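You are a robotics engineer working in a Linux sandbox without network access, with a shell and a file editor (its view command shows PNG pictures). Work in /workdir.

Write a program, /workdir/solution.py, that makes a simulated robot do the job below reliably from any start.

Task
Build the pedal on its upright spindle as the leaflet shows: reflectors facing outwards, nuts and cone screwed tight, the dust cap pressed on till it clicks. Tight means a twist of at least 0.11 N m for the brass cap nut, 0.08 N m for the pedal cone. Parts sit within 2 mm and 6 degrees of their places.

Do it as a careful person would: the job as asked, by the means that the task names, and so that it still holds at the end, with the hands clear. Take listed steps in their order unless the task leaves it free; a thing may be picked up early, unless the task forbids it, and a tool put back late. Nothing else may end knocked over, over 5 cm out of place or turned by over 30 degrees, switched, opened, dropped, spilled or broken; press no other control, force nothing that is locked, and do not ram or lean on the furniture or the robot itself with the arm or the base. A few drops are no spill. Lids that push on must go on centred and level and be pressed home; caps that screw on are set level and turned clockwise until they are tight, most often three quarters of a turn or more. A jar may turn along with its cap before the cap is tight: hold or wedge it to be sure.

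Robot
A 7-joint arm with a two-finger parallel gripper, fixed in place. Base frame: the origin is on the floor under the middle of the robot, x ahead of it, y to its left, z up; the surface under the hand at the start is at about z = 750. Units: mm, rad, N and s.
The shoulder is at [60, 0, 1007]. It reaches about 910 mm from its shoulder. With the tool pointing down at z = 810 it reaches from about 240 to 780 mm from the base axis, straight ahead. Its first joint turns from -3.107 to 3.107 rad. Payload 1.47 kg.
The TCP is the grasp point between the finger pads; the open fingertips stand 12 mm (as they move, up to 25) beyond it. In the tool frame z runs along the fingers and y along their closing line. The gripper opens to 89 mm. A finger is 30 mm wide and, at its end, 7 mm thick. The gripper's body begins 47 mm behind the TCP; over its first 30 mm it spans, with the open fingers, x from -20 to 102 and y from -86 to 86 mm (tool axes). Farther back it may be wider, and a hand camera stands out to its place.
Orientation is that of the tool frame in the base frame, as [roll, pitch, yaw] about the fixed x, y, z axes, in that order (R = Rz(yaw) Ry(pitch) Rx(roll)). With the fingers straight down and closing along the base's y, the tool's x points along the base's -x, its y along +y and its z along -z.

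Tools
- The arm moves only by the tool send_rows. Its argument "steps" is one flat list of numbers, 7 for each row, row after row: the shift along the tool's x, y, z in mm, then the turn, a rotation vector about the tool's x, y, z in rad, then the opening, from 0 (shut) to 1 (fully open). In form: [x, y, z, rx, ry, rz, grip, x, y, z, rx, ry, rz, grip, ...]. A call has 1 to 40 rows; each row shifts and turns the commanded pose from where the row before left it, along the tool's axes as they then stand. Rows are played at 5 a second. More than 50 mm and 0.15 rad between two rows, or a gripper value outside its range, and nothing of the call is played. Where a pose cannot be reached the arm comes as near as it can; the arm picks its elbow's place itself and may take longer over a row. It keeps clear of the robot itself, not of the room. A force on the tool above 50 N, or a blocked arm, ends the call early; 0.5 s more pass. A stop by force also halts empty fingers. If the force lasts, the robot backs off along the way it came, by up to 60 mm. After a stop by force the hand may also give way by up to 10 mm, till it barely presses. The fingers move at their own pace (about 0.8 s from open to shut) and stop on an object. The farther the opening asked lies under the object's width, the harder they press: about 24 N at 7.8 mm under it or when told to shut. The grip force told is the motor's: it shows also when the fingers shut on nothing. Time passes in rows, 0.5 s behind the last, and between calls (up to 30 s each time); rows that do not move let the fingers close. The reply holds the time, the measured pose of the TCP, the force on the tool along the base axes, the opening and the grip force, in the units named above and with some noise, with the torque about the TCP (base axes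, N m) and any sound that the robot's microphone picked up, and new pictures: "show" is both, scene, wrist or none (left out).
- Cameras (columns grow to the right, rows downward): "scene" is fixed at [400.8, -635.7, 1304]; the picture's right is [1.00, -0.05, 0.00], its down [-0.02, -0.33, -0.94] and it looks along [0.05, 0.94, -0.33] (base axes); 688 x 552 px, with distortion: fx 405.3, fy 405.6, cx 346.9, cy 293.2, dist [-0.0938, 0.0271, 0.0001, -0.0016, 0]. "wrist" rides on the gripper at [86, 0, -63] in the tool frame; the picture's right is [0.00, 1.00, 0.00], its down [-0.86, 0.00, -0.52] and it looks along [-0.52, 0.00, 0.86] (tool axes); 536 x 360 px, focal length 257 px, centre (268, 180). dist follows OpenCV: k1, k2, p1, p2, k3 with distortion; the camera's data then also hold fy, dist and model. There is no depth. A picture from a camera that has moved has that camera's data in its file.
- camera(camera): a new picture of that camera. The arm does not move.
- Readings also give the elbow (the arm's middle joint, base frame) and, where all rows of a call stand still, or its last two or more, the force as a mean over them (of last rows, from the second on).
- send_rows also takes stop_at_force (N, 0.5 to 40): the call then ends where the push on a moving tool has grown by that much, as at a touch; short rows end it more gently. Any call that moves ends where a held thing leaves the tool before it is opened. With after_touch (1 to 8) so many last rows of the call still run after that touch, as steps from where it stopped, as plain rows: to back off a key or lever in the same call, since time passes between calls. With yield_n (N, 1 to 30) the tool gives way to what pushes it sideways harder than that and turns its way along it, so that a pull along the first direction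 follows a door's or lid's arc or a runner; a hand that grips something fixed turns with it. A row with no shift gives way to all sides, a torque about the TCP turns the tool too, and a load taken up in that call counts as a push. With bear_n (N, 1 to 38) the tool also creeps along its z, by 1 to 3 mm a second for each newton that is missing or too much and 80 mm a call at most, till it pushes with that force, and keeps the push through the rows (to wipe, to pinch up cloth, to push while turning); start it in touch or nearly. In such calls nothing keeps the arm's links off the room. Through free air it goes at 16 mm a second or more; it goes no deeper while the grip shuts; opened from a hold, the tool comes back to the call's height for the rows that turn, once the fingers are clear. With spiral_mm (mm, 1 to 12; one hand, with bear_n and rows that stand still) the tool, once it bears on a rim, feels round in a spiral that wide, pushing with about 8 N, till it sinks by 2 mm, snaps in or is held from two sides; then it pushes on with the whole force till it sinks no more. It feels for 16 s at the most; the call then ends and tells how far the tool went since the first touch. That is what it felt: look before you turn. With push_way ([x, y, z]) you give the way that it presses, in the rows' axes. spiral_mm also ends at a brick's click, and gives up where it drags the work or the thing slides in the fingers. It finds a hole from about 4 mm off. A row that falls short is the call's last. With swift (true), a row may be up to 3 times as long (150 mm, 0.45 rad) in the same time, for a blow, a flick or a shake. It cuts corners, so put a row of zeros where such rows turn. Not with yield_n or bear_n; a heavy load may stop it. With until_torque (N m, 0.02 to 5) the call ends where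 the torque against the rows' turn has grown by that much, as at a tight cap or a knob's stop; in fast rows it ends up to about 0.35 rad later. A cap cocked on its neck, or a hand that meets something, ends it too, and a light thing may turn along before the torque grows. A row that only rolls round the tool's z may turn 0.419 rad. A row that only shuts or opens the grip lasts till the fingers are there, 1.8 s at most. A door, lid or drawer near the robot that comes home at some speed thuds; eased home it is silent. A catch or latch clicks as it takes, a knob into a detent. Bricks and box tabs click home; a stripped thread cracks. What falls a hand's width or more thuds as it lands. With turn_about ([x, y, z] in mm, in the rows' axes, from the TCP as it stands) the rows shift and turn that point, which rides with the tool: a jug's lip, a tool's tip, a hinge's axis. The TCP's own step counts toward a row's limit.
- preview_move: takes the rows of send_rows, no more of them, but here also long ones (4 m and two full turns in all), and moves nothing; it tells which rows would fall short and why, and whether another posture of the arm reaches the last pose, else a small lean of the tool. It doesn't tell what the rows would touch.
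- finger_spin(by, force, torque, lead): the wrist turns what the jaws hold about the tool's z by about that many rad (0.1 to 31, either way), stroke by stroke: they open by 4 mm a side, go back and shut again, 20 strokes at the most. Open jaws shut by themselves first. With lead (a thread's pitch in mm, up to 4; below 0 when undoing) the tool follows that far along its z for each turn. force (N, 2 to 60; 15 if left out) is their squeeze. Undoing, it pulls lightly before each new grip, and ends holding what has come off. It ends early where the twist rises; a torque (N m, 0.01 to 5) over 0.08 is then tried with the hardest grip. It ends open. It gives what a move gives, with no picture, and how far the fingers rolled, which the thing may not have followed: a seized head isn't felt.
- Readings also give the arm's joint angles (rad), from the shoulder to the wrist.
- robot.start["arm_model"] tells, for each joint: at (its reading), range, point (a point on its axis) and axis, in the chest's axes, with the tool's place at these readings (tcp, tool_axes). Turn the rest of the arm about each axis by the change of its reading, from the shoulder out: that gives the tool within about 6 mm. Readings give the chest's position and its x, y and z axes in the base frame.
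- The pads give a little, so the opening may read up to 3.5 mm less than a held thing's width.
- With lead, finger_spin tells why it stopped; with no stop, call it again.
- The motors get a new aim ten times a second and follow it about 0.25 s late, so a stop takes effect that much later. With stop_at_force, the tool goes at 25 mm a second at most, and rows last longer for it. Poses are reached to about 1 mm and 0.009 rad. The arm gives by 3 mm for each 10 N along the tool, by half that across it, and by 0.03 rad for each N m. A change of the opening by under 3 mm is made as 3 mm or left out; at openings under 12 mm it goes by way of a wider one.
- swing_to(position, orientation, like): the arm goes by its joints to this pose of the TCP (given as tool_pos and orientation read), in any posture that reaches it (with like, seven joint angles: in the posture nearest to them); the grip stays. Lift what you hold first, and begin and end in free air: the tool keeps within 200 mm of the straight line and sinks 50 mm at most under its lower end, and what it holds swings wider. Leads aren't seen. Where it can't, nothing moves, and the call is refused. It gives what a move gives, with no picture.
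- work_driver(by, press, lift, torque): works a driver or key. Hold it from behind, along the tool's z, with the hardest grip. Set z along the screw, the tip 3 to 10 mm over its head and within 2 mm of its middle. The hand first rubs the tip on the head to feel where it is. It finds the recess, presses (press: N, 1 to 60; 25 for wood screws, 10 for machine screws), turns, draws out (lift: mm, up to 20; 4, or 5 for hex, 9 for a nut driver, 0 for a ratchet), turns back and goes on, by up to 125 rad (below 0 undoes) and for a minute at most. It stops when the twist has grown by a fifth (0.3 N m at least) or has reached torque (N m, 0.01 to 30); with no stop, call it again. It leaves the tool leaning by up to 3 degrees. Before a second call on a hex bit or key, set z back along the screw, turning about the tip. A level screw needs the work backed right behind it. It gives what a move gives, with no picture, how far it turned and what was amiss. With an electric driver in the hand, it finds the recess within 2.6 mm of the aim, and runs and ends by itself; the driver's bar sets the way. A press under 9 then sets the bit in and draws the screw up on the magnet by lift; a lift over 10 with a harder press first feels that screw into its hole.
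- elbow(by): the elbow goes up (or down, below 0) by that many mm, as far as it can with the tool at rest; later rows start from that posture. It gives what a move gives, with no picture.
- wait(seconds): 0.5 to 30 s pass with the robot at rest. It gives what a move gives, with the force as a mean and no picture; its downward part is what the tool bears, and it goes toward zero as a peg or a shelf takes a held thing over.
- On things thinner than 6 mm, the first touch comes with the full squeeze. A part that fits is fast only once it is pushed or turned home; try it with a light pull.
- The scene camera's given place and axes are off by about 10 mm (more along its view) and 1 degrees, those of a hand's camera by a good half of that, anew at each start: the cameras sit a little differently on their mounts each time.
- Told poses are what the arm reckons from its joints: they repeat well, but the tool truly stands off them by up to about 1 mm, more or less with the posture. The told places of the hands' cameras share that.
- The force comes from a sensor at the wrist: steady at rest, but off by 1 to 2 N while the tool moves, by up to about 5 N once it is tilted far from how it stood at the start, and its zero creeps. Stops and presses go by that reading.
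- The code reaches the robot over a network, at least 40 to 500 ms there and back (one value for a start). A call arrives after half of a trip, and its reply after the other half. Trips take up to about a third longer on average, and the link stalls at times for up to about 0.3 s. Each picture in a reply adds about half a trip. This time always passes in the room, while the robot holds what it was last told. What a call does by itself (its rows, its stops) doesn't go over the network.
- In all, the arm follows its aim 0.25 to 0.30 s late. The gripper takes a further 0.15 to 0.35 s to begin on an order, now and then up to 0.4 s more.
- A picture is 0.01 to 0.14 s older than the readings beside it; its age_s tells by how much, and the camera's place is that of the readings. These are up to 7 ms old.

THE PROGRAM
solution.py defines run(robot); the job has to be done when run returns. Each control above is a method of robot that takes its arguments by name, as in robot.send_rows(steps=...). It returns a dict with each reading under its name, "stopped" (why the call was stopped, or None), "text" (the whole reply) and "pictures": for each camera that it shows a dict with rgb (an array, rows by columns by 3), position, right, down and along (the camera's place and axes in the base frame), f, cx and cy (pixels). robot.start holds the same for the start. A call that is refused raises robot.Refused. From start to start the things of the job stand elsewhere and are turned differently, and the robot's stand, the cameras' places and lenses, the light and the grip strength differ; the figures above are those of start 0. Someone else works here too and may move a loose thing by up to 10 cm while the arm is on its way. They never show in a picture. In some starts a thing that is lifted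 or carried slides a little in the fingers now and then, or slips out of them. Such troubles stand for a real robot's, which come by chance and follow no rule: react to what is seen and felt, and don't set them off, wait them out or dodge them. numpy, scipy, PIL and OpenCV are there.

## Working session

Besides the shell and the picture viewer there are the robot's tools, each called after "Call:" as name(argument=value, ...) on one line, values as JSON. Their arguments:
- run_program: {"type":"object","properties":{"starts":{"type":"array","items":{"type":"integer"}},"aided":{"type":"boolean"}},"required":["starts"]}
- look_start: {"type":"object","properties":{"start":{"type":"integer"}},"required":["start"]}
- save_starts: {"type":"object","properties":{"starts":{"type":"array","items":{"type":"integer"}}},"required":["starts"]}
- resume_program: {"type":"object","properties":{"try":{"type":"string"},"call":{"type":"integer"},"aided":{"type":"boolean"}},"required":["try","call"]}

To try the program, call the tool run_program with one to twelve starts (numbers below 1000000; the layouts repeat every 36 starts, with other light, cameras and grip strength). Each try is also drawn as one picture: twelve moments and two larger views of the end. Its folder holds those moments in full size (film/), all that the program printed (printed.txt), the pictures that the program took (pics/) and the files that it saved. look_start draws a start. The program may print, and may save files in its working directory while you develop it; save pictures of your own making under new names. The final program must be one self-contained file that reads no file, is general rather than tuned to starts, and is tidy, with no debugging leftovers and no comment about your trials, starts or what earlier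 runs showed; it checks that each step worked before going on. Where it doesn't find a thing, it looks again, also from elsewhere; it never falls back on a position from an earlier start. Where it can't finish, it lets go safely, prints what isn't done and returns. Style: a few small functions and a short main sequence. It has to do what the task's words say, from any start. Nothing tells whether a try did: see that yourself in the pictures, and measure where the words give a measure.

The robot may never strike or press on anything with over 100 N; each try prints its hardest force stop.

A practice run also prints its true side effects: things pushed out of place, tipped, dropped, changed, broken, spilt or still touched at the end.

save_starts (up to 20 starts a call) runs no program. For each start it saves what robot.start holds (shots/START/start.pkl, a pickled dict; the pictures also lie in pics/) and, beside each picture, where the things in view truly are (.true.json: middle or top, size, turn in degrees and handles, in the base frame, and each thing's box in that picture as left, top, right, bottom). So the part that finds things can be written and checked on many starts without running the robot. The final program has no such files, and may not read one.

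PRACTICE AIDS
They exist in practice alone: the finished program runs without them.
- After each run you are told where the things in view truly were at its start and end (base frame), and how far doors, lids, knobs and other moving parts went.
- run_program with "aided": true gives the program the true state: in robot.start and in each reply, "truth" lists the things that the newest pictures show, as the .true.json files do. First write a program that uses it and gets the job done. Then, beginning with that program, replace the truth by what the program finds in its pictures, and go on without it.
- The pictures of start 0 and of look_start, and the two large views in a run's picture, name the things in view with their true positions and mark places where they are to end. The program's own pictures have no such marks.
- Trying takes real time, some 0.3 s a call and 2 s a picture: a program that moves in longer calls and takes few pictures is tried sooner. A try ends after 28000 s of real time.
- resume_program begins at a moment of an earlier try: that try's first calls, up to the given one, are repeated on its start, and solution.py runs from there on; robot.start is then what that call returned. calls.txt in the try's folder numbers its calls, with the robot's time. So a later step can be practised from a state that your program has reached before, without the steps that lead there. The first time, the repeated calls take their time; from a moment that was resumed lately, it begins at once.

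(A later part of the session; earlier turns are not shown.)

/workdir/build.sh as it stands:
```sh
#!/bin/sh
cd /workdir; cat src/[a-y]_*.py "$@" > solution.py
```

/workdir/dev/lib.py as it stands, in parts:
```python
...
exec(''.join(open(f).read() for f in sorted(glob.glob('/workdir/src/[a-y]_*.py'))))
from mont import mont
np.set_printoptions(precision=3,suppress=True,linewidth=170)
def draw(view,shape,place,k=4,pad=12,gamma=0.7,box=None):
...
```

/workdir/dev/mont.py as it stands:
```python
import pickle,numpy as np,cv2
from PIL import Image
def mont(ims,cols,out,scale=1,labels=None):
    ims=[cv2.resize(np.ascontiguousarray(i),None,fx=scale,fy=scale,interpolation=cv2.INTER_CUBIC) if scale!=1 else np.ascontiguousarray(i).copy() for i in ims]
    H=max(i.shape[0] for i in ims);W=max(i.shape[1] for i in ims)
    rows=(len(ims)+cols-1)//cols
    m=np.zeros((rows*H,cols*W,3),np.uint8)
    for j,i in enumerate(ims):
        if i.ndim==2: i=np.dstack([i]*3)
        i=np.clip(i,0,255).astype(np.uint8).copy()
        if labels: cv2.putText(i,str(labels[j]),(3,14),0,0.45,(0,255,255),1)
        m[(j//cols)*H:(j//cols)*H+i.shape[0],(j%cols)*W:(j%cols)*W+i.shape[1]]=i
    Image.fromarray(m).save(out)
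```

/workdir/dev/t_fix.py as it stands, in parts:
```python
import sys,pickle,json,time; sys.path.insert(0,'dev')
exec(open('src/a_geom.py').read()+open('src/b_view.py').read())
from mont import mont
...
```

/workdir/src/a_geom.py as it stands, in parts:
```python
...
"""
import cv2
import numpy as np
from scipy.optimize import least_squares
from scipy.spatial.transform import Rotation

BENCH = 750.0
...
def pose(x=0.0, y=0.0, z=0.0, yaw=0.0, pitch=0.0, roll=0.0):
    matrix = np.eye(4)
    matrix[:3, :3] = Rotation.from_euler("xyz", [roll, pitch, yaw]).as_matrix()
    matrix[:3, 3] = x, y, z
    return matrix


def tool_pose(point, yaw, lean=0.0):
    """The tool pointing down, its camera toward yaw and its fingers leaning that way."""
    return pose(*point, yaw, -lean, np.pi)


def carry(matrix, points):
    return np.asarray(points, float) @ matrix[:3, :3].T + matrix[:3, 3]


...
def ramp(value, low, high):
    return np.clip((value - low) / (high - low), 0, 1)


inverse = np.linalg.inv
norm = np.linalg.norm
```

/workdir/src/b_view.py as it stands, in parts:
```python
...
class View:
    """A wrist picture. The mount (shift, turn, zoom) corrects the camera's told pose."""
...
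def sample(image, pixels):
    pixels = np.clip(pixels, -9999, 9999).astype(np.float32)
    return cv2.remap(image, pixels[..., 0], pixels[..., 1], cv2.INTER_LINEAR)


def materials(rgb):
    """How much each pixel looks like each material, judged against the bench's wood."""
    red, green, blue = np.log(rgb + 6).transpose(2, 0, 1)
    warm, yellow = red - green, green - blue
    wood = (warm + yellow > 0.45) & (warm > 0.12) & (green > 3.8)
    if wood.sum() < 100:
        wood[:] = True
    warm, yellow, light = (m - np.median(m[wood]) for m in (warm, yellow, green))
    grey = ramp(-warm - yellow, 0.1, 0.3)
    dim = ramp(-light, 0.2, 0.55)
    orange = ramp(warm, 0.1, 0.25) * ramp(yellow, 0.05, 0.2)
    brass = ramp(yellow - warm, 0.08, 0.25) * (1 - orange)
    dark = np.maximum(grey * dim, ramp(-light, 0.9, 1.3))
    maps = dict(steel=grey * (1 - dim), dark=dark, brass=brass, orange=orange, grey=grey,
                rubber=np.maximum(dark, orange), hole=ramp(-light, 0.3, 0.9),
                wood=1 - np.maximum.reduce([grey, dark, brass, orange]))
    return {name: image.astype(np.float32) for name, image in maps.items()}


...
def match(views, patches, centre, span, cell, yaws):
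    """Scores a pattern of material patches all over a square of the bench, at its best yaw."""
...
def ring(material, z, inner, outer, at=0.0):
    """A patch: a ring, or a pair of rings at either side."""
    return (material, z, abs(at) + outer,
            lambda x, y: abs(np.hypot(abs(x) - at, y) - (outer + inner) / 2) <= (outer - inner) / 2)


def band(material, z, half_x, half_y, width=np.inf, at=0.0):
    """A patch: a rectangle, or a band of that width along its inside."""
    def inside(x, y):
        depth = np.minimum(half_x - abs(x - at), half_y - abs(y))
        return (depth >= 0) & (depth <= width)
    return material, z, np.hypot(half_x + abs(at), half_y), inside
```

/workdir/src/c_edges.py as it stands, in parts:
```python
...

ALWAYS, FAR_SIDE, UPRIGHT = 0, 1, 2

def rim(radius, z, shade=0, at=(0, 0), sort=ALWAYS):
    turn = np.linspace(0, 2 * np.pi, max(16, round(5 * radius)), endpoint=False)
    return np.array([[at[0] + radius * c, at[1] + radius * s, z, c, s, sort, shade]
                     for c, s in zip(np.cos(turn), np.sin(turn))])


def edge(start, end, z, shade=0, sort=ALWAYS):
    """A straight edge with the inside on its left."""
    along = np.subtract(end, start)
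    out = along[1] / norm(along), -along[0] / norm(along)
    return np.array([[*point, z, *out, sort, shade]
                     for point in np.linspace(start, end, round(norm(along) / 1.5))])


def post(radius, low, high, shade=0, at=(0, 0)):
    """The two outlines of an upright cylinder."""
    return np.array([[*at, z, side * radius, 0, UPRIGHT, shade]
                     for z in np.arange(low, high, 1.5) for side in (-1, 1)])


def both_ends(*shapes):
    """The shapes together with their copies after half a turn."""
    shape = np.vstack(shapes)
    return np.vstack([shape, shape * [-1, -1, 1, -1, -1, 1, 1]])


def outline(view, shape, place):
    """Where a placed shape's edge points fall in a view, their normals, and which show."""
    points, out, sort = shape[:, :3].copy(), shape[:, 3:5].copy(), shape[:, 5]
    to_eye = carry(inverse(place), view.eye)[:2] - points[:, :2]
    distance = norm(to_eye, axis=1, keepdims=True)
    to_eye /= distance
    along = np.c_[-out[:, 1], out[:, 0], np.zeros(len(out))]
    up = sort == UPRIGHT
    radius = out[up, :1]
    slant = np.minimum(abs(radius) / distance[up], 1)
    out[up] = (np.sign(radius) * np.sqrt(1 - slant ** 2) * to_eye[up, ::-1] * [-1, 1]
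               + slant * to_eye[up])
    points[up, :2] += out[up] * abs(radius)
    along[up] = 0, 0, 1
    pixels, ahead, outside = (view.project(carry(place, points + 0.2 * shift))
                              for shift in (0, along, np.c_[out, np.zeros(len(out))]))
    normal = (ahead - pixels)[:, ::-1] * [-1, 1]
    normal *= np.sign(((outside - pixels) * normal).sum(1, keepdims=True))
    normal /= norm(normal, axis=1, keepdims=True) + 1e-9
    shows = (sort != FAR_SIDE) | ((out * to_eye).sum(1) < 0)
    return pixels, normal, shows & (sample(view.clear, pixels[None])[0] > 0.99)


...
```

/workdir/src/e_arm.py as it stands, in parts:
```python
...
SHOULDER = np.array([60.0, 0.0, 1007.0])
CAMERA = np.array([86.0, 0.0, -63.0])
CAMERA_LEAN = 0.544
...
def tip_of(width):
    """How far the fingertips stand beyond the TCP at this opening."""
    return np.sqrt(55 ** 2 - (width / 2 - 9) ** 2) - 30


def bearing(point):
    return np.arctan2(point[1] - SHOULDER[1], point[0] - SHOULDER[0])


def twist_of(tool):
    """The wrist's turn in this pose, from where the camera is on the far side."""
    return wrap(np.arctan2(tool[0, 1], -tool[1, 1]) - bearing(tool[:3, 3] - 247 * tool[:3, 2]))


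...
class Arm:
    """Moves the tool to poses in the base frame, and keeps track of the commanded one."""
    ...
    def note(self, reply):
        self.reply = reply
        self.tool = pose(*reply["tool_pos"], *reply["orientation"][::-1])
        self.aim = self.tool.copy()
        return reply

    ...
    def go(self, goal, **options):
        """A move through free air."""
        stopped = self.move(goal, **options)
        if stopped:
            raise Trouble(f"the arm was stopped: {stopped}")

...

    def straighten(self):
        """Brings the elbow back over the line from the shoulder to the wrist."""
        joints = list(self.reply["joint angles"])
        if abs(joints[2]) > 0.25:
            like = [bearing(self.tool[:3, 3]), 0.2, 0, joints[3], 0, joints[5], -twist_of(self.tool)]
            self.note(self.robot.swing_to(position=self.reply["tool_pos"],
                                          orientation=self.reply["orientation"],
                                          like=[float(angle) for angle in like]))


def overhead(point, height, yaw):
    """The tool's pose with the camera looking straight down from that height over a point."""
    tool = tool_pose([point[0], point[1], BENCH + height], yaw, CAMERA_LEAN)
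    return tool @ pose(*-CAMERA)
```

View /workdir/pics/a.png

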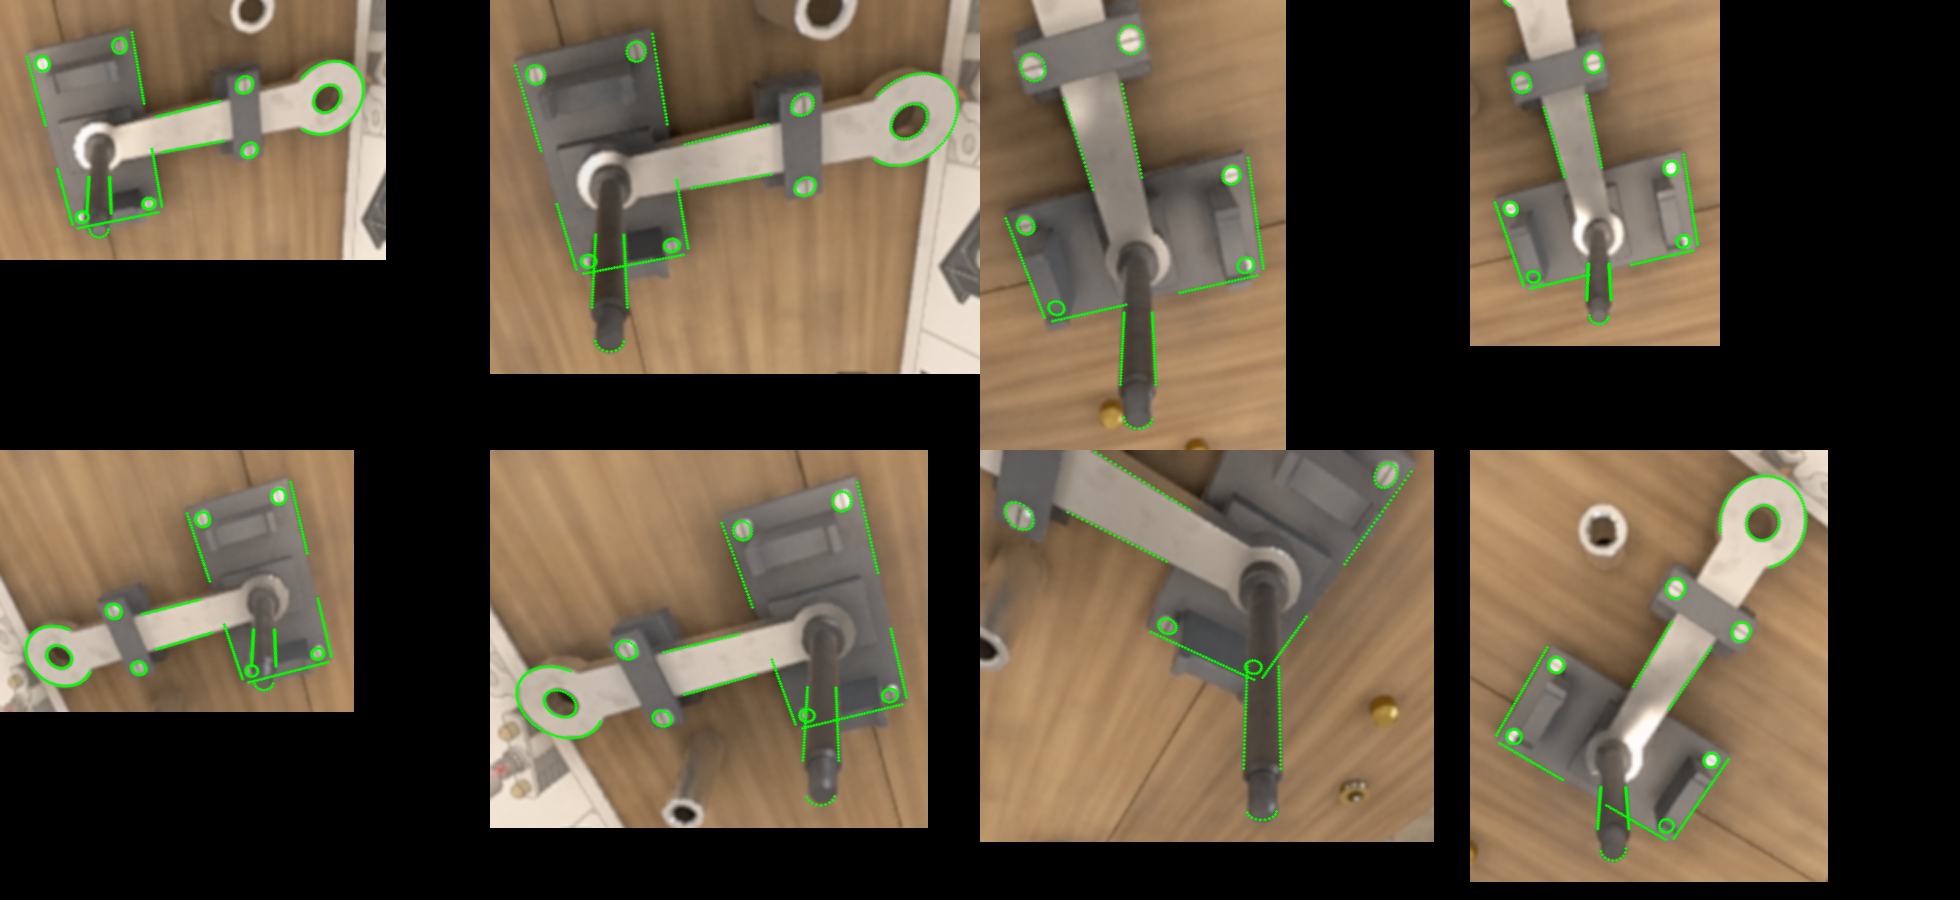

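```bash
cd /workdir && cat > dev/run_x.py <<'E'

import pickle
LOG=[]
def keep(arm,tag):
    r=dict(arm.reply); LOG.append((tag,r)); print(tag,r['tool_pos'],r['joint angles'],r['elbow'],r['clock'],r['stopped']); pickle.dump(LOG,open('log.pkl','wb'))
def run(robot):
    arm=Arm(robot)
    sc=robot.start['pictures']['scene']; print(sc['position'],sc['along'])
    keep(arm,'start')
    arm.go(tool_pose([400,-150,1100],0.0)); keep(arm,'go')
    arm.note(robot.elbow(by=300)); keep(arm,'elbow'); print(arm.reply['text'])
    arm.go(tool_pose([400,250,1000],0.5)); keep(arm,'go')
    arm.note(robot.elbow(by=300)); keep(arm,'elbow')
    arm.go(tool_pose([600,-250,950],0.5)); keep(arm,'go')
    arm.note(robot.elbow(by=300)); keep(arm,'elbow')
    c=np.array(sc['position'])+np.array(sc['along'])*260
    for w,yaw in ((88.8,0),(24,0),(88.8,1.57),(24,1.57),(45,1.57)):
        arm.width=w
        arm.go(tool_pose(c-[0,0,70],yaw),rest=4,show='scene'); keep(arm,'grip')
E
./build.sh dev/run_x.py
```

```text
(no output)
```

Call:
run_program(starts=[6])

```text
start 6: the program ran to its end; ended at 35 s after 11 calls; force stops 0; side effects: none; picture: runs/011_start6/film.png
truly, at the start (base frame, mm): pedal ball cage middle [359.0, -194.0, 753.0], turned 31.0 degrees; pedal frame middle [353.0, -97.0, 791.0], turned -105.0 degrees; pedal barrel middle [502.0, 226.0, 778.0], turned 173.0 degrees; rubber pedal block middle [494.0, 81.0, 783.0], turned -115.0 degrees; rubber pedal block middle [519.0, 20.0, 783.0], turned -88.0 degrees; pedal end plate middle [436.0, 13.0, 756.0], turned 156.0 degrees; pedal ball cage middle [370.0, -293.0, 753.0], turned 7.0 degrees; brass cap nut middle [462.0, -424.0, 756.0], turned -76.0 degrees; brass cap nut middle [460.0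, 124.0, 756.0], turned 80.0 degrees; pedal cone middle [559.0, -113.0, 755.0], turned -148.0 degrees; pedal dust cap middle [337.0, -416.0, 766.0], turned -27.0 degrees; pedal leaflet middle [694.0, -80.0, 883.0], turned -90.0 degrees
truly, at the end (base frame, mm): pedal ball cage middle [359.0, -194.0, 753.0], turned 31.0 degrees; pedal frame middle [353.0, -97.0, 791.0], turned -105.0 degrees; pedal barrel middle [502.0, 226.0, 778.0], turned 173.0 degrees; rubber pedal block middle [494.0, 81.0, 783.0], turned -115.0 degrees; pedal end plate middle [436.0, 13.0, 756.0], turned 156.0 degrees; pedal ball cage middle [370.0, -293.0, 753.0], turned 7.0 degrees; brass cap nut middle [462.0, -424.0, 756.0], turned -76.0 degrees; brass cap nut middle [460.0, 124.0, 756.0], turned 80.0 degrees; pedal dust cap middle [337.0, -416.0, 766.0], turned -27.0 degrees
[ 405.3 -490.3 1452.4] [ 0.2707  0.4877 -0.83  ]
start [397.3, -151.9, 1135.6] [-0.635, -0.344, 0.166, 1.897, 0.056, 1.585, 2.663] [25.1, 37.0, 1300.0] 0.0 None
go [399.5, -150.7, 1100.1] [-0.148, -0.363, -0.213, 2.011, -0.077, 1.489, -0.344] [2.9, -3.0, 1299.2] 5.2 None
elbow [399.5, -150.7, 1100.1] [-0.15, -0.363, -0.213, 2.011, -0.077, 1.489, -0.34] [2.9, -3.0, 1299.2] 6.5 None
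clock: 6.5
tool_pos: [399.5, -150.7, 1100.1]
orientation: [3.141, 0.003, -0.002]
contact_force: [-0.3, 0.2, 0.2]
ft_torque: [-0.02, -0.06, 0.0]
opening: 88.8
gripper_force: 0.0
joint angles: [-0.15, -0.363, -0.213, 2.011, -0.077, 1.489, -0.34]
elbow: [2.9, -3.0, 1299.2]
out of reach, approached as far as the arm can: row 1
chest position: [-0.0, 0.1, 1006.8]
chest axes: [[1.0, 0.0, 0.0], [0.0, 1.0, 0.0], [0.0, 0.0, 1.0]]
go [399.9, 249.2, 1000.5] [0.232, -0.199, 0.372, 2.142, 0.079, 1.182, 0.068] [46.0, 16.1, 1304.0] 10.4 None
elbow [399.9, 249.3, 1000.5] [0.232, -0.199, 0.372, 2.142, 0.079, 1.182, 0.068] [46.0, 16.1, 1304.0] 11.7 None
go [601.0, -248.8, 951.0] [-0.291, 0.447, -0.176, 1.499, 0.079, 1.204, -0.979] [222.8, -57.8, 1249.0] 16.3 None
elbow [600.9, -248.9, 950.9] [-0.291, 0.447, -0.176, 1.499, 0.079, 1.204, -0.979] [223.1, -59.0, 1249.0] 17.6 None
grip [475.1, -363.5, 1166.3] [-0.511, 0.41, -0.333, 0.935, 0.133, 1.815, -0.785] [193.0, -94.8, 1256.0] 21.5 None
grip [475.2, -363.4, 1166.3] [-0.511, 0.41, -0.333, 0.935, 0.133, 1.815, -0.785] [193.0, -94.8, 1256.0] 24.7 None
grip [475.4, -363.6, 1166.1] [-0.646, 0.394, -0.117, 0.942, 0.045, 1.805, -2.314] [184.9, -101.9, 1257.2] 28.9 None
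grip [475.4, -363.5, 1166.2] [-0.646, 0.394, -0.117, 0.942, 0.045, 1.805, -2.314] [184.9, -101.9, 1257.2] 32.1 None
grip [475.4, -363.5, 1166.2] [-0.646, 0.394, -0.117, 0.942, 0.045, 1.805, -2.314] [184.9, -101.9, 1257.2] 34.9 None
```

```bash
cd /workdir && cat > dev/t_grip.py <<'E'
exec(open('dev/lib.py').read())
L=pickle.load(open('runs/011_start6/log.pkl','rb'))
ims=[]
for t,r in L:
    if t!='grip': continue
    sc=r['pictures']['scene']; 
    T=pose(*r['tool_pos'],*r['orientation'][::-1]); C=np.array([sc['right'],sc['down'],sc['along']])
    K=np.array([[sc['f'],0,sc['cx']],[0,sc.get('fy',sc['f']),sc['cy']],[0,0,1]])
    def pr(p):
        q=(carry(T,p)-sc['position'])@C.T
        return cv2.projectPoints(q.astype(float),np.zeros(3),np.zeros(3),K,np.array(sc.get('dist',[0]*5),float))[0][:,0]
    im=np.clip(255*(sc['rgb']/255)**0.5,0,255).astype(np.uint8).copy()
    w=r['opening']; tip=tip_of(w)
    for p in pr(np.array([[0,s*(w/2),tip] for s in(-1,1)]+[[0,0,z] for z in (0,-47,-100,-150)]+[[86,0,-63]])): cv2.circle(im,tuple(int(a) for a in p),2,(0,255,0),-1)
    ims.append(im)
mont([ims[i] for i in (0,1,2,3)],2,'pics/a.png')
E
python3 dev/t_grip.py
```

```text
(no output)
```

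View /workdir/pics/a.png

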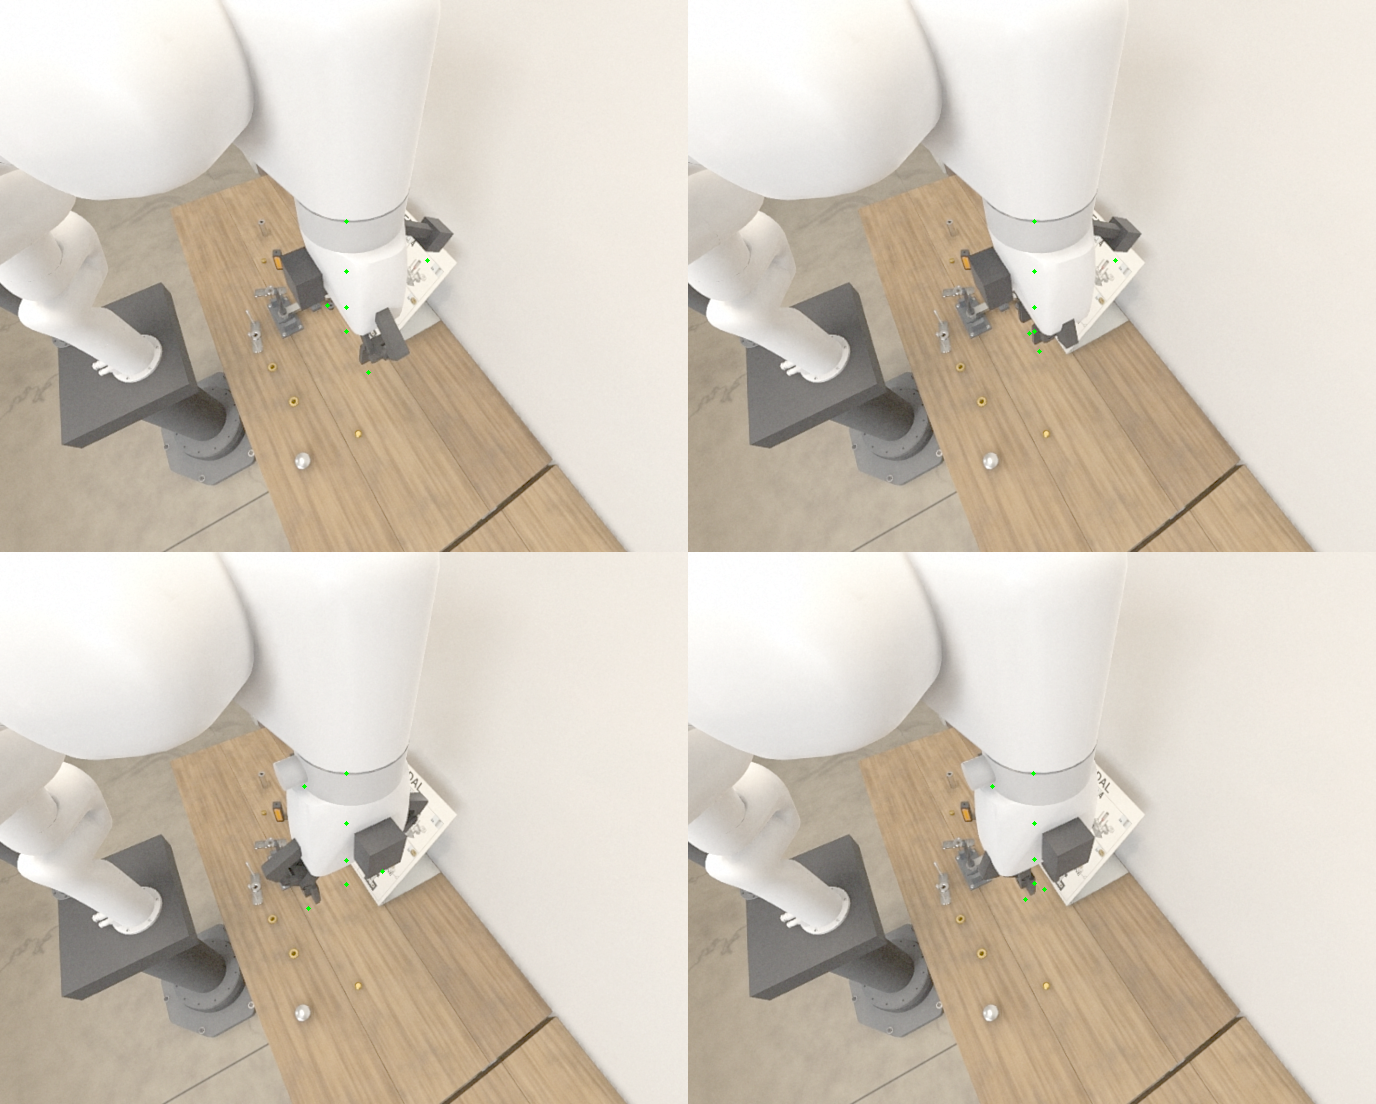

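```bash
cd /workdir && cat > dev/run_x.py <<'E'

import pickle
LOG=[]
def keep(arm,tag):
    r=dict(arm.reply); LOG.append((tag,r)); print(tag,r['tool_pos'],r['joint angles'],r['elbow'],r['clock'],r['stopped']); pickle.dump(LOG,open('log.pkl','wb'))
def run(robot):
    arm=Arm(robot)
    sc=robot.start['pictures']['scene']
    arm.go(tool_pose([400,200,1120],0.5)); keep(arm,'go')
    arm.go(overhead([330,-200],340,0.0)); keep(arm,'go')
    arm.straighten(); keep(arm,'straight')
    arm.go(tool_pose([400,-200,1100],0.0)); keep(arm,'go')
    arm.straighten(); keep(arm,'straight')
    c=np.array(sc['position'])+np.array([10,300,-50])
    for w,yaw in ((88.8,0),(88.8,-1.57),(24,-1.57),(45,-1.57)):
        arm.width=w
        arm.go(tool_pose(c,yaw),rest=4,show='scene'); keep(arm,'grip')
E
./build.sh dev/run_x.py
```

```text
(no output)
```

Call:
run_program(starts=[0])

```text
start 0: the program crashed; ended at 8 s after 3 calls; force stops 0; side effects: none; picture: runs/012_start0/film.png
truly, at the start (base frame, mm): pedal ball cage middle [514.0, 132.0, 753.0], turned 32.0 degrees; pedal frame middle [537.0, 218.0, 791.0], turned 55.0 degrees; pedal barrel middle [433.0, 439.0, 778.0], turned -7.0 degrees; rubber pedal block middle [283.0, 561.0, 783.0], turned -47.0 degrees; rubber pedal block middle [306.0, 314.0, 783.0], turned 121.0 degrees; pedal end plate middle [740.0, -21.0, 756.0], turned 174.0 degrees; pedal ball cage middle [467.0, 482.0, 753.0], turned 6.0 degrees; brass cap nut middle [645.0, 122.0, 756.0], turned -169.0 degrees; brass cap nut middle [792.0, 257.0, 756.0], turned 107.0 degrees; pedal cone middle [534.0, 97.0, 755.0], turned 41.0 degrees; pedal dust cap middle [621.0, 189.0, 766.0], turned 52.0 degrees
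truly, at the end (base frame, mm): pedal ball cage middle [514.0, 132.0, 753.0], turned 32.0 degrees; pedal frame middle [537.0, 218.0, 791.0], turned 55.0 degrees; pedal barrel middle [433.0, 439.0, 778.0], turned -7.0 degrees; rubber pedal block middle [283.0, 561.0, 783.0], turned -47.0 degrees; rubber pedal block middle [306.0, 314.0, 783.0], turned 121.0 degrees; pedal end plate middle [740.0, -21.0, 756.0], turned 174.0 degrees; brass cap nut middle [645.0, 122.0, 756.0], turned -169.0 degrees; brass cap nut middle [792.0, 257.0, 756.0], turned 107.0 degrees; pedal cone middle [534.0, 97.0, 755.0], turned 41.0 degrees; pedal dust cap middle [621.0, 189.0, 766.0], turned 52.0 degrees
go [399.9, 200.2, 1119.4] [0.344, -0.274, 0.155, 1.885, 0.044, 1.525, -0.009] [29.1, -1.9, 1303.1] 4.5 None
go [287.7, -199.8, 990.9] [-0.213, -1.178, -0.7, 2.827, -0.382, 0.932, -0.517] [-197.3, 21.0, 1155.9] 7.4 None
Traceback (most recent call last):
  File "solution.py", line 443, in run
    arm.straighten(); keep(arm,'straight')
    ~~~~~~~~~~~~~~^^
  File "solution.py", line 423, in straighten
    self.note(self.robot.swing_to(position=self.reply["tool_pos"],
              ~~~~~~~~~~~~~~~~~~~^^^^^^^^^^^^^^^^^^^^^^^^^^^^^^^^^
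Refused: it found no way there; nothing moved
```

```bash
cd /workdir && python3 - <<'E'
s=open('src/e_arm.py').read()
a=s.index('    def straighten'); 
s=s[:a]+'''    def straighten(self):
        """Brings the elbow back over the line from the shoulder to the wrist."""
        joints = self.reply["joint angles"]
        if abs(joints[2]) > 0.2:
            like = [bearing(self.tool[:3, 3]), joints[1], 0, joints[3], 0, joints[5],
                    -twist_of(self.tool)]
            try:
                self.note(self.robot.swing_to(position=self.reply["tool_pos"],
                                              orientation=self.reply["orientation"],
                                              like=[float(angle) for angle in like]))
            except self.robot.Refused:
                pass


def overhead(point, height, yaw):
    """The tool's pose with the camera aimed at a point from that height, as steeply as suits."""
    for lean in np.linspace(CAMERA_LEAN, 0, 8):
        back = height * np.tan(CAMERA_LEAN - lean)
        eye = point[0] + back * np.cos(yaw), point[1] + back * np.sin(yaw), BENCH + height
        tool = tool_pose(eye, yaw, lean) @ pose(*-CAMERA)
        if norm((tool[:3, 3] - 247 * tool[:3, 2] - SHOULDER)[:2]) > 300:
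            break
    return tool
'''
open('src/e_arm.py','w').write(s)
E
./build.sh dev/run_x.py
```

```text
(no output)
```

Call:
run_program(starts=[0])

```text
start 0: the program ran to its end; ended at 22 s after 8 calls; force stops 0; side effects: none; picture: runs/013_start0/film.png
truly, at the start (base frame, mm): pedal ball cage middle [514.0, 132.0, 753.0], turned 32.0 degrees; pedal frame middle [537.0, 218.0, 791.0], turned 55.0 degrees; pedal barrel middle [433.0, 439.0, 778.0], turned -7.0 degrees; rubber pedal block middle [283.0, 561.0, 783.0], turned -47.0 degrees; rubber pedal block middle [306.0, 314.0, 783.0], turned 121.0 degrees; pedal end plate middle [740.0, -21.0, 756.0], turned 174.0 degrees; pedal ball cage middle [467.0, 482.0, 753.0], turned 6.0 degrees; brass cap nut middle [645.0, 122.0, 756.0], turned -169.0 degrees; brass cap nut middle [792.0, 257.0, 756.0], turned 107.0 degrees; pedal cone middle [534.0, 97.0, 755.0], turned 41.0 degrees; pedal dust cap middle [621.0, 189.0, 766.0], turned 52.0 degrees
truly, at the end (base frame, mm): pedal ball cage middle [514.0, 132.0, 753.0], turned 32.0 degrees; pedal frame middle [537.0, 218.0, 791.0], turned 55.0 degrees; pedal barrel middle [433.0, 439.0, 778.0], turned -7.0 degrees; rubber pedal block middle [283.0, 561.0, 783.0], turned -47.0 degrees; rubber pedal block middle [306.0, 314.0, 783.0], turned 121.0 degrees; pedal end plate middle [740.0, -21.0, 756.0], turned 174.0 degrees; brass cap nut middle [645.0, 122.0, 756.0], turned -169.0 degrees; brass cap nut middle [792.0, 257.0, 756.0], turned 107.0 degrees; pedal cone middle [534.0, 97.0, 755.0], turned 41.0 degrees; pedal dust cap middle [621.0, 189.0, 766.0], turned 52.0 degrees
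go [399.9, 200.2, 1119.4] [0.344, -0.274, 0.155, 1.885, 0.044, 1.525, -0.009] [29.1, -1.9, 1303.1] 4.5 None
go [369.0, -200.3, 1008.4] [-0.04, -0.607, -0.517, 2.457, -0.202, 1.028, -0.417] [-70.3, -21.0, 1273.9] 7.5 None
straight [369.3, -200.0, 1008.6] [-0.539, -0.524, -0.096, 2.464, 0.105, 1.011, -0.672] [-29.1, 48.0, 1286.9] 9.0 None
go [400.1, -200.8, 1098.9] [-0.522, -0.272, -0.01, 1.943, -0.003, 1.477, -0.529] [35.0, 13.9, 1303.1] 10.3 None
straight [400.1, -200.8, 1098.9] [-0.522, -0.272, -0.01, 1.943, -0.003, 1.477, -0.529] [35.0, 13.9, 1303.1] 10.3 None
grip [411.1, -336.3, 1253.8] [-0.674, 0.367, -0.166, 0.681, 0.066, 2.1, -0.796] [175.1, -102.9, 1261.9] 13.1 None
grip [411.3, -336.0, 1254.0] [-0.571, 0.377, -0.365, 0.681, 0.154, 2.103, 0.735] [178.6, -98.9, 1261.0] 16.9 None
grip [411.3, -335.9, 1254.0] [-0.571, 0.377, -0.365, 0.681, 0.154, 2.103, 0.733] [178.6, -98.9, 1261.0] 19.7 None
grip [411.3, -335.9, 1254.0] [-0.571, 0.377, -0.365, 0.681, 0.154, 2.103, 0.733] [178.6, -98.9, 1261.0] 22.0 None
```

```bash
cd /workdir && cat > dev/t_grip.py <<'E'
exec(open('dev/lib.py').read())
L=pickle.load(open('runs/013_start0/log.pkl','rb'))
ims=[]
for j,(t,r) in enumerate([x for x in L if x[0]=='grip']):
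    sc=r['pictures']['scene']; 
    T=pose(*r['tool_pos'],*r['orientation'][::-1]); C=np.array([sc['right'],sc['down'],sc['along']])
    K=np.array([[sc['f'],0,sc['cx']],[0,sc.get('fy',sc['f']),sc['cy']],[0,0,1]])
    def pr(p):
        q=(carry(T,p)-sc['position'])@C.T
        return cv2.projectPoints(q.astype(float),np.zeros(3),np.zeros(3),K,np.array(sc.get('dist',[0]*5),float))[0][:,0]
    a,z=np.meshgrid(np.arange(-120,120,.5),np.arange(-170,40,.5))
    P=np.c_[a.ravel()*(j==0),a.ravel()*(j>0),z.ravel()]
    px=pr(P).reshape(*a.shape,2)
    im=sample(np.clip(255*(sc['rgb']/255)**0.6,0,255).astype(np.uint8),px)
    for g in range(-120,121,20): im[::4,min(479,2*(g+120))]=(255,0,0) if g else (0,0,255)
    for g in range(-160,40,20): im[2*(g+170),::4]=(255,0,0) if g else (0,0,255)
    ims.append(im)
mont(ims,2,'pics/a.png',1.3)
E
python3 dev/t_grip.py
```

```text
(no output)
```

View /workdir/pics/a.png

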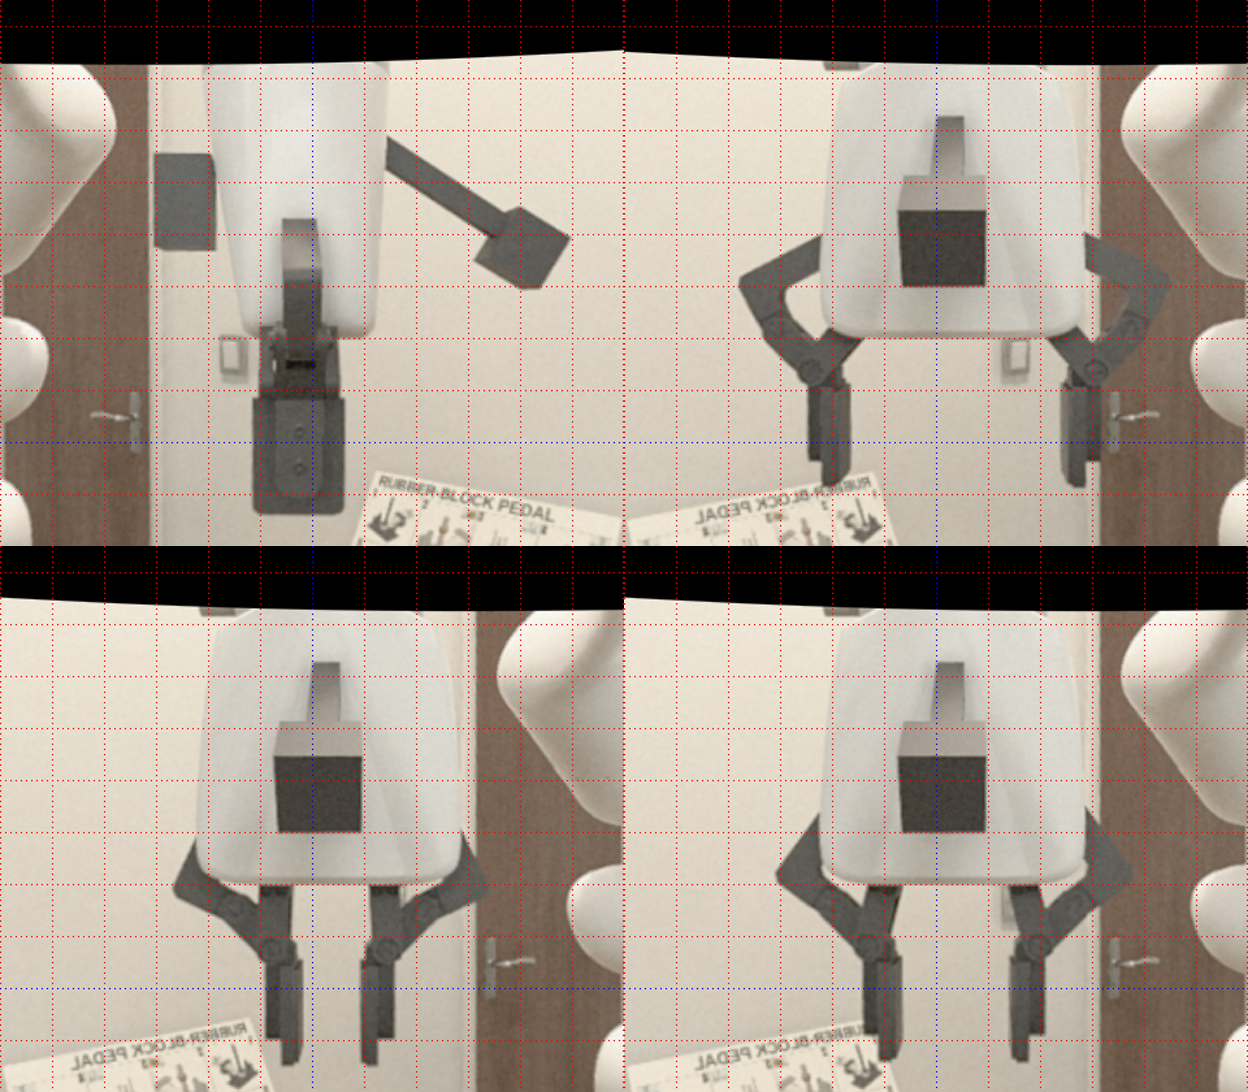

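```bash
cd /workdir && python3 - <<'E'
s=open('src/a_geom.py').read()
s=s.replace('import cv2\nimport numpy as np\nfrom scipy.optimize import least_squares\n','from dataclasses import dataclass\n\nimport cv2\nimport numpy as np\n')
s=s.replace('''def carry(matrix''','''def raised(matrix, by):
    return pose(z=by) @ matrix


def carry(matrix''')
open('src/a_geom.py','w').write(s)
s=open('dev/lib.py').read()
s=s.replace("from mont import mont","from mont import mont\nfrom scipy.optimize import least_squares")
open('dev/lib.py','w').write(s)
s=open('src/c_edges.py').read()
s=s.replace("ALWAYS, FAR_SIDE, UPRIGHT = 0, 1, 2","ALWAYS, FAR_SIDE, UPRIGHT, NEAR_SIDE = range(4)")
s=s.replace("""    shows = (sort != FAR_SIDE) | ((out * to_eye).sum(1) < 0)
""","""    shows = sort != np.where((out * to_eye).sum(1) < 0, NEAR_SIDE, FAR_SIDE)
""")
open('src/c_edges.py','w').write(s)
E
cat > src/d_shapes.py <<'E'


# ---------------------------------------------------------------- the fixture and the parts

def solid(half_x, half_y, top, x=0.0, y=0.0, rounded=False):
    """Points all over a box, or a cylinder, that stands on the bench."""
    axes = [np.linspace(-half, half, int(half / 2.5) + 2) for half in (half_x, half_y, top / 2)]
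    points = np.stack(np.meshgrid(*axes), axis=-1).reshape(-1, 3)
    points = points[(abs(points) > np.array([half_x, half_y, top / 2]) - 0.1).any(1)]
    if rounded:
        points[:, :2] /= np.maximum(norm(points[:, :2], axis=1, keepdims=True) / half_x, 1)
    return points + [x, y, top / 2]


def column(radius, top, x=0.0):
    return solid(radius, radius, top, x, rounded=True)


SPINDLE_TOP = 133.0
ROD_AT = 31.0

EYE = rim(19.35, 26, at=(128, 0))
JIG_EDGES = np.vstack([
    both_ends(edge((30, 14), (30, 53), 5, -1, FAR_SIDE), edge((30, -53), (30, -14), 5, -1, FAR_SIDE),
              edge((27, 56.5), (-27, 56.5), 5, -1, FAR_SIDE),
              rim(3.9, 7.8, 1, (22, 48)), rim(3.9, 7.8, 1, (22, -48))),
    edge((35, -10.26), (70, -11.2), 26), edge((70, 11.2), (35, 10.26), 26),
    EYE[EYE[:, 3] > -0.7], rim(7.3, 26, -1, (128, 0)),
    rim(4.3, 30.7, 1, (83.1, 18.1)), rim(4.3, 30.7, 1, (83.1, -18.1))])
SPINDLE_EDGES = np.vstack([post(5.08, 75, 119, -1), rim(3.75, 132.8, -1, sort=FAR_SIDE)])
JIG_PATCHES = [
    band("dark", 10, 26, 50, 14), band("steel", 26, 20, 7, at=50), band("wood", 5, 44, 70, 7),
    ("steel", 26, 148, lambda x, y: abs(np.hypot(x - 128, y) - 13) < 4),
    ("wood", 15, 80, lambda x, y: (abs(x - 52) < 12) & (abs(abs(y) - 28) < 9))]
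JIG_SOLID = np.vstack([solid(30, 56.5, 8), solid(17, 46, 42), column(5, SPINDLE_TOP),
                       solid(60, 12, 26, 60), solid(13, 25, 33, 83), column(19.5, 26, 128)])
PEDAL_SOLID = solid(13, 45, 125)


@dataclass
class Handle:
    """Where fingers take a part: the fingertips' height, and the tool's yaws (all if round)."""
    width: float
    z: float
    yaws: tuple = tuple(np.radians(np.arange(0, 360, 15)))
    x: float = 0.0


@dataclass(eq=False)
class Kind:
    """A kind of part. It is fitted by its first handle; the others serve to shift it."""
    name: str
    handles: list
    solid: np.ndarray
    edges: np.ndarray
    patches: list
    turns: tuple = (0.0,)


def plate_edges(top):
    return both_ends(edge((44.25, -8), (44.25, 8), top), edge((40, 12.33), (16, 12.33), top),
                     edge((-16, 12.33), (-40, 12.33), top))


HALF_TURN = tuple(np.radians(np.arange(0, 180, 4)))
CAGE = Kind(
    "ball cage", [Handle(19.1, 1.5)], column(9.6, 7),
    np.vstack([rim(9.56, 7), rim(5.76, 7)]),
    [ring("brass", 6.5, 6.2, 9), ring("plain", 5, 0, 3.5), ring("wood", 4, 13, 16)])
FRAME = Kind(
    "frame", [Handle(66.7, 60, (np.pi / 2, -np.pi / 2)), Handle(25, 2, (0, np.pi)),
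              Handle(4.7, 50, x=ROD_AT), Handle(4.7, 50, x=-ROD_AT)],
    np.vstack([solid(44.3, 12.3, 4), column(12.6, 12),
               column(2.4, 83, ROD_AT), column(2.4, 83, -ROD_AT)]),
    np.vstack([plate_edges(3.3), rim(5.3, 12.2, -1), rim(12.65, 12.2, sort=FAR_SIDE),
               both_ends(post(2.35, 20, 78, 0, (ROD_AT, 0))[::3])]),
    [band("metal", 4, 42, 10), band("wood", 2, 52, 20, 4), ring("steel", 70, 0, 2, ROD_AT)],
    HALF_TURN)
BARREL = Kind(
    "barrel", [Handle(19, 35)], column(9.5, 57),
    np.vstack([rim(9.52, 56.8), rim(5.5, 55.8, -1)]),
    [ring("steel", 56.8, 6.5, 9), ring("hole", 56, 0, 3.5), ring("wood", 56.8, 12.5, 16)])
BLOCK = Kind(
    "rubber block", [Handle(24, 44, (0, np.pi)), Handle(23, 40, (np.pi / 2, -np.pi / 2))],
    solid(12, 12, 66),
    np.vstack([rim(2.6, 65.9, -1), both_ends(edge((11, -8), (11, 8), 65.9, -1, FAR_SIDE),
                                             edge((8, 11), (-8, 11), 65.9, -1, FAR_SIDE))]),
    [band("dark", 65.9, 10, 10), band("rubber", 35, 10, 10), band("rubber", 5, 9, 9),
     band("wood", 65.9, 19, 19, 4)], HALF_TURN[:23])
PLATE = Kind(
    "end plate", [Handle(24.8, 1.2, (0, np.pi)), Handle(24.8, 5.5)],
    np.vstack([solid(44.3, 12.4, 4), column(12.4, 12)]),
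    np.vstack([plate_edges(3.5), both_ends(rim(2.3, 3.5, -1, (ROD_AT, 0))), rim(5.3, 8.8, -1),
               rim(12.4, 12.2, sort=FAR_SIDE)]),
    [band("metal", 4, 42, 10), band("wood", 2, 52, 20, 4), ring("hole", 3, 0, 1.5, ROD_AT)],
    HALF_TURN)
NUT = Kind(
    "cap nut", [Handle(14.5, 2.5)], column(7.3, 13),
    np.vstack([rim(4.75, 13.1), post(7.27, 1, 9), rim(7.27, 9.3, sort=FAR_SIDE),
               rim(7.27, 0, sort=NEAR_SIDE)]),
    [ring("brass", 12, 0, 3.5), ring("brass", 9, 3.5, 6.3), ring("wood", 7, 11, 14)])
CONE = Kind(
    "cone", [Handle(19, 2.5)], column(9.5, 11),
    np.vstack([rim(9.5, 10.2, -1, sort=FAR_SIDE), rim(3.85, 11, -1)]),
    [ring("dark", 10.5, 0, 8), ring("wood", 7, 13.5, 17), ring("wood", 30, 15, 19)])
CAP = Kind(
    "dust cap", [Handle(30.6, 14)], column(15.3, 32),
    rim(14.7, 27.9),
    [ring("steel", 30, 0, 6), ring("steel", 29, 6, 13), ring("wood", 28, 19, 23)])
KIT = {FRAME: 1, PLATE: 1, BLOCK: 2, CAP: 1, BARREL: 1, CAGE: 2, NUT: 2, CONE: 1}
E
python3 - <<'E'
s=open('/workdir/src/b_view.py').read()
s=s.replace("""    maps = dict(steel=grey * (1 - dim), dark=dark, brass=brass, orange=orange, grey=grey,
                rubber=np.maximum(dark, orange), hole=ramp(-light, 0.3, 0.9),""","""    maps = dict(steel=grey * (1 - dim), dark=dark, brass=brass, orange=orange, metal=grey,
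                rubber=np.maximum(dark, orange), hole=ramp(-light, 0.3, 0.9), plain=1 - brass,""")
open('/workdir/src/b_view.py','w').write(s)
E
cat > dev/t_det.py <<'E'
exec(open('dev/lib.py').read())
np.set_printoptions(precision=2)
NAMES={'pedal ball cage':CAGE,'pedal frame':FRAME,'pedal barrel':BARREL,'rubber pedal block':BLOCK,'pedal end plate':PLATE,'brass cap nut':NUT,'pedal cone':CONE,'pedal dust cap':CAP}
def mk(r,m):
    v=View(r,m); v.clear[232:,:170]=0; v.clear[232:,360:]=0; return v
for f,m,j in (('runs/010_start6/log.pkl',[1.9383,2.5459,5.6625,-0.0049,0.0022,0.0093,-0.0021],pose(440.5,-79.5,750,0.005)),('runs/010_start35/log.pkl',[0.4026,0.315,-3.5578,-0.0024,0.0124,0.0084,0.0011],pose(544.9,289.7,750,0.7845))):
    L=pickle.load(open(f,'rb'))
    V=[mk(r,m) for t,r in L if t=='survey']
    T={(x['name'],*x['centre'][:2]) for t,r in L for x in r['truth'] if x['name'] in NAMES}
    for k in KIT:
        t=time.time()
        F=match(V,k.patches,j[:2,3],520,1.5,k.turns)
        def who(p):
            d=[(norm(p[:2,3]-x[1:]),x[0]) for x in T]; d=min(d)
            return f'{d[1].split()[-1]}{d[0]:.1f}' if d[0]<30 else str(carry(inverse(j),p[:3,3])[:2].round())
        print(k.name,round(time.time()-t,1),[(round(float(s),2),who(p)) for s,p in F[:5]])
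E
python3 dev/t_det.py
```

```text
frame 4.9 [(0.97, 'frame0.5'), (0.77, 'plate4.1'), (0.76, '[169. 177.]'), (0.75, '[ 166. -176.]'), (0.71, '[-17.  13.]')]
end plate 4.9 [(0.77, '[-195.  102.]'), (0.74, '[-196.   33.]'), (0.7, '[-195.  129.]'), (0.69, '[-194.  144.]'), (0.65, 'block28.0')]
rubber block 1.8 [(0.82, 'block2.1'), (0.82, 'block2.2'), (0.57, '[20. 32.]'), (0.56, '[-5. 38.]'), (0.54, '[ 20. -31.]')]
dust cap 0.4 [(1.0, 'cap2.1'), (0.9, 'frame25.6'), (0.9, '[-71.  10.]'), (0.77, '[50.  0.]'), (0.7, '[159. 198.]')]
barrel 0.4 [(0.99, 'barrel1.1'), (0.63, 'frame16.3'), (0.52, '[-161.  114.]'), (0.52, '[-156.  297.]'), (0.51, '[-159.  286.]')]
ball cage 0.4 [(0.68, 'cage1.1'), (0.64, 'cage0.7'), (0.59, 'cage14.5'), (0.58, 'cage12.7'), (0.57, 'cage13.2')]
cap nut 3.1 [(0.99, 'nut2.1'), (0.99, 'nut0.7'), (0.8, 'cage8.4'), (0.79, 'cage8.6'), (0.79, 'cage4.3')]
cone 3.1 [(0.7, 'cone1.4'), (0.59, 'block14.1'), (0.58, 'block4.0'), (0.56, 'block10.1'), (0.52, 'block20.4')]
frame 4.5 [(0.98, 'frame1.4'), (0.77, '[167. 137.]'), (0.75, '[ 155. -205.]'), (0.74, 'plate9.8'), (0.74, '[115. 617.]')]
end plate 4.5 [(0.72, '[-199.  127.]'), (0.71, '[-199.  246.]'), (0.71, '[-200.  188.]'), (0.7, '[-200.  306.]'), (0.69, '[-201.   68.]')]
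rubber block 1.8 [(0.92, 'block3.6'), (0.88, 'block0.8'), (0.58, '[19. 31.]'), (0.58, '[-7. 37.]'), (0.52, '[ 18. -32.]')]
dust cap 0.5 [(1.0, 'cap1.8'), (0.9, 'frame22.5'), (0.83, '[-37. 389.]'), (0.78, 'plate25.4'), (0.77, '[  35. -437.]')]
barrel 0.5 [(0.96, 'barrel2.3'), (0.68, 'frame12.3'), (0.5, 'plate11.6'), (0.45, '[134. 575.]'), (0.45, '[-160.  -89.]')]
ball cage 0.5 [(0.73, 'cage0.8'), (0.58, 'cage13.9'), (0.57, 'cage12.8'), (0.55, 'nut9.2'), (0.55, 'cage12.1')]
cap nut 2.9 [(1.0, 'nut0.3'), (1.0, 'nut1.4'), (0.88, 'cage1.6'), (0.78, 'cage3.8'), (0.37, '[ -52. -511.]')]
cone 2.9 [(0.7, 'cone1.3'), (0.7, 'block8.7'), (0.7, '[  -6. -597.]'), (0.69, '[ 132. -603.]'), (0.68, '[  17. -597.]')]
```

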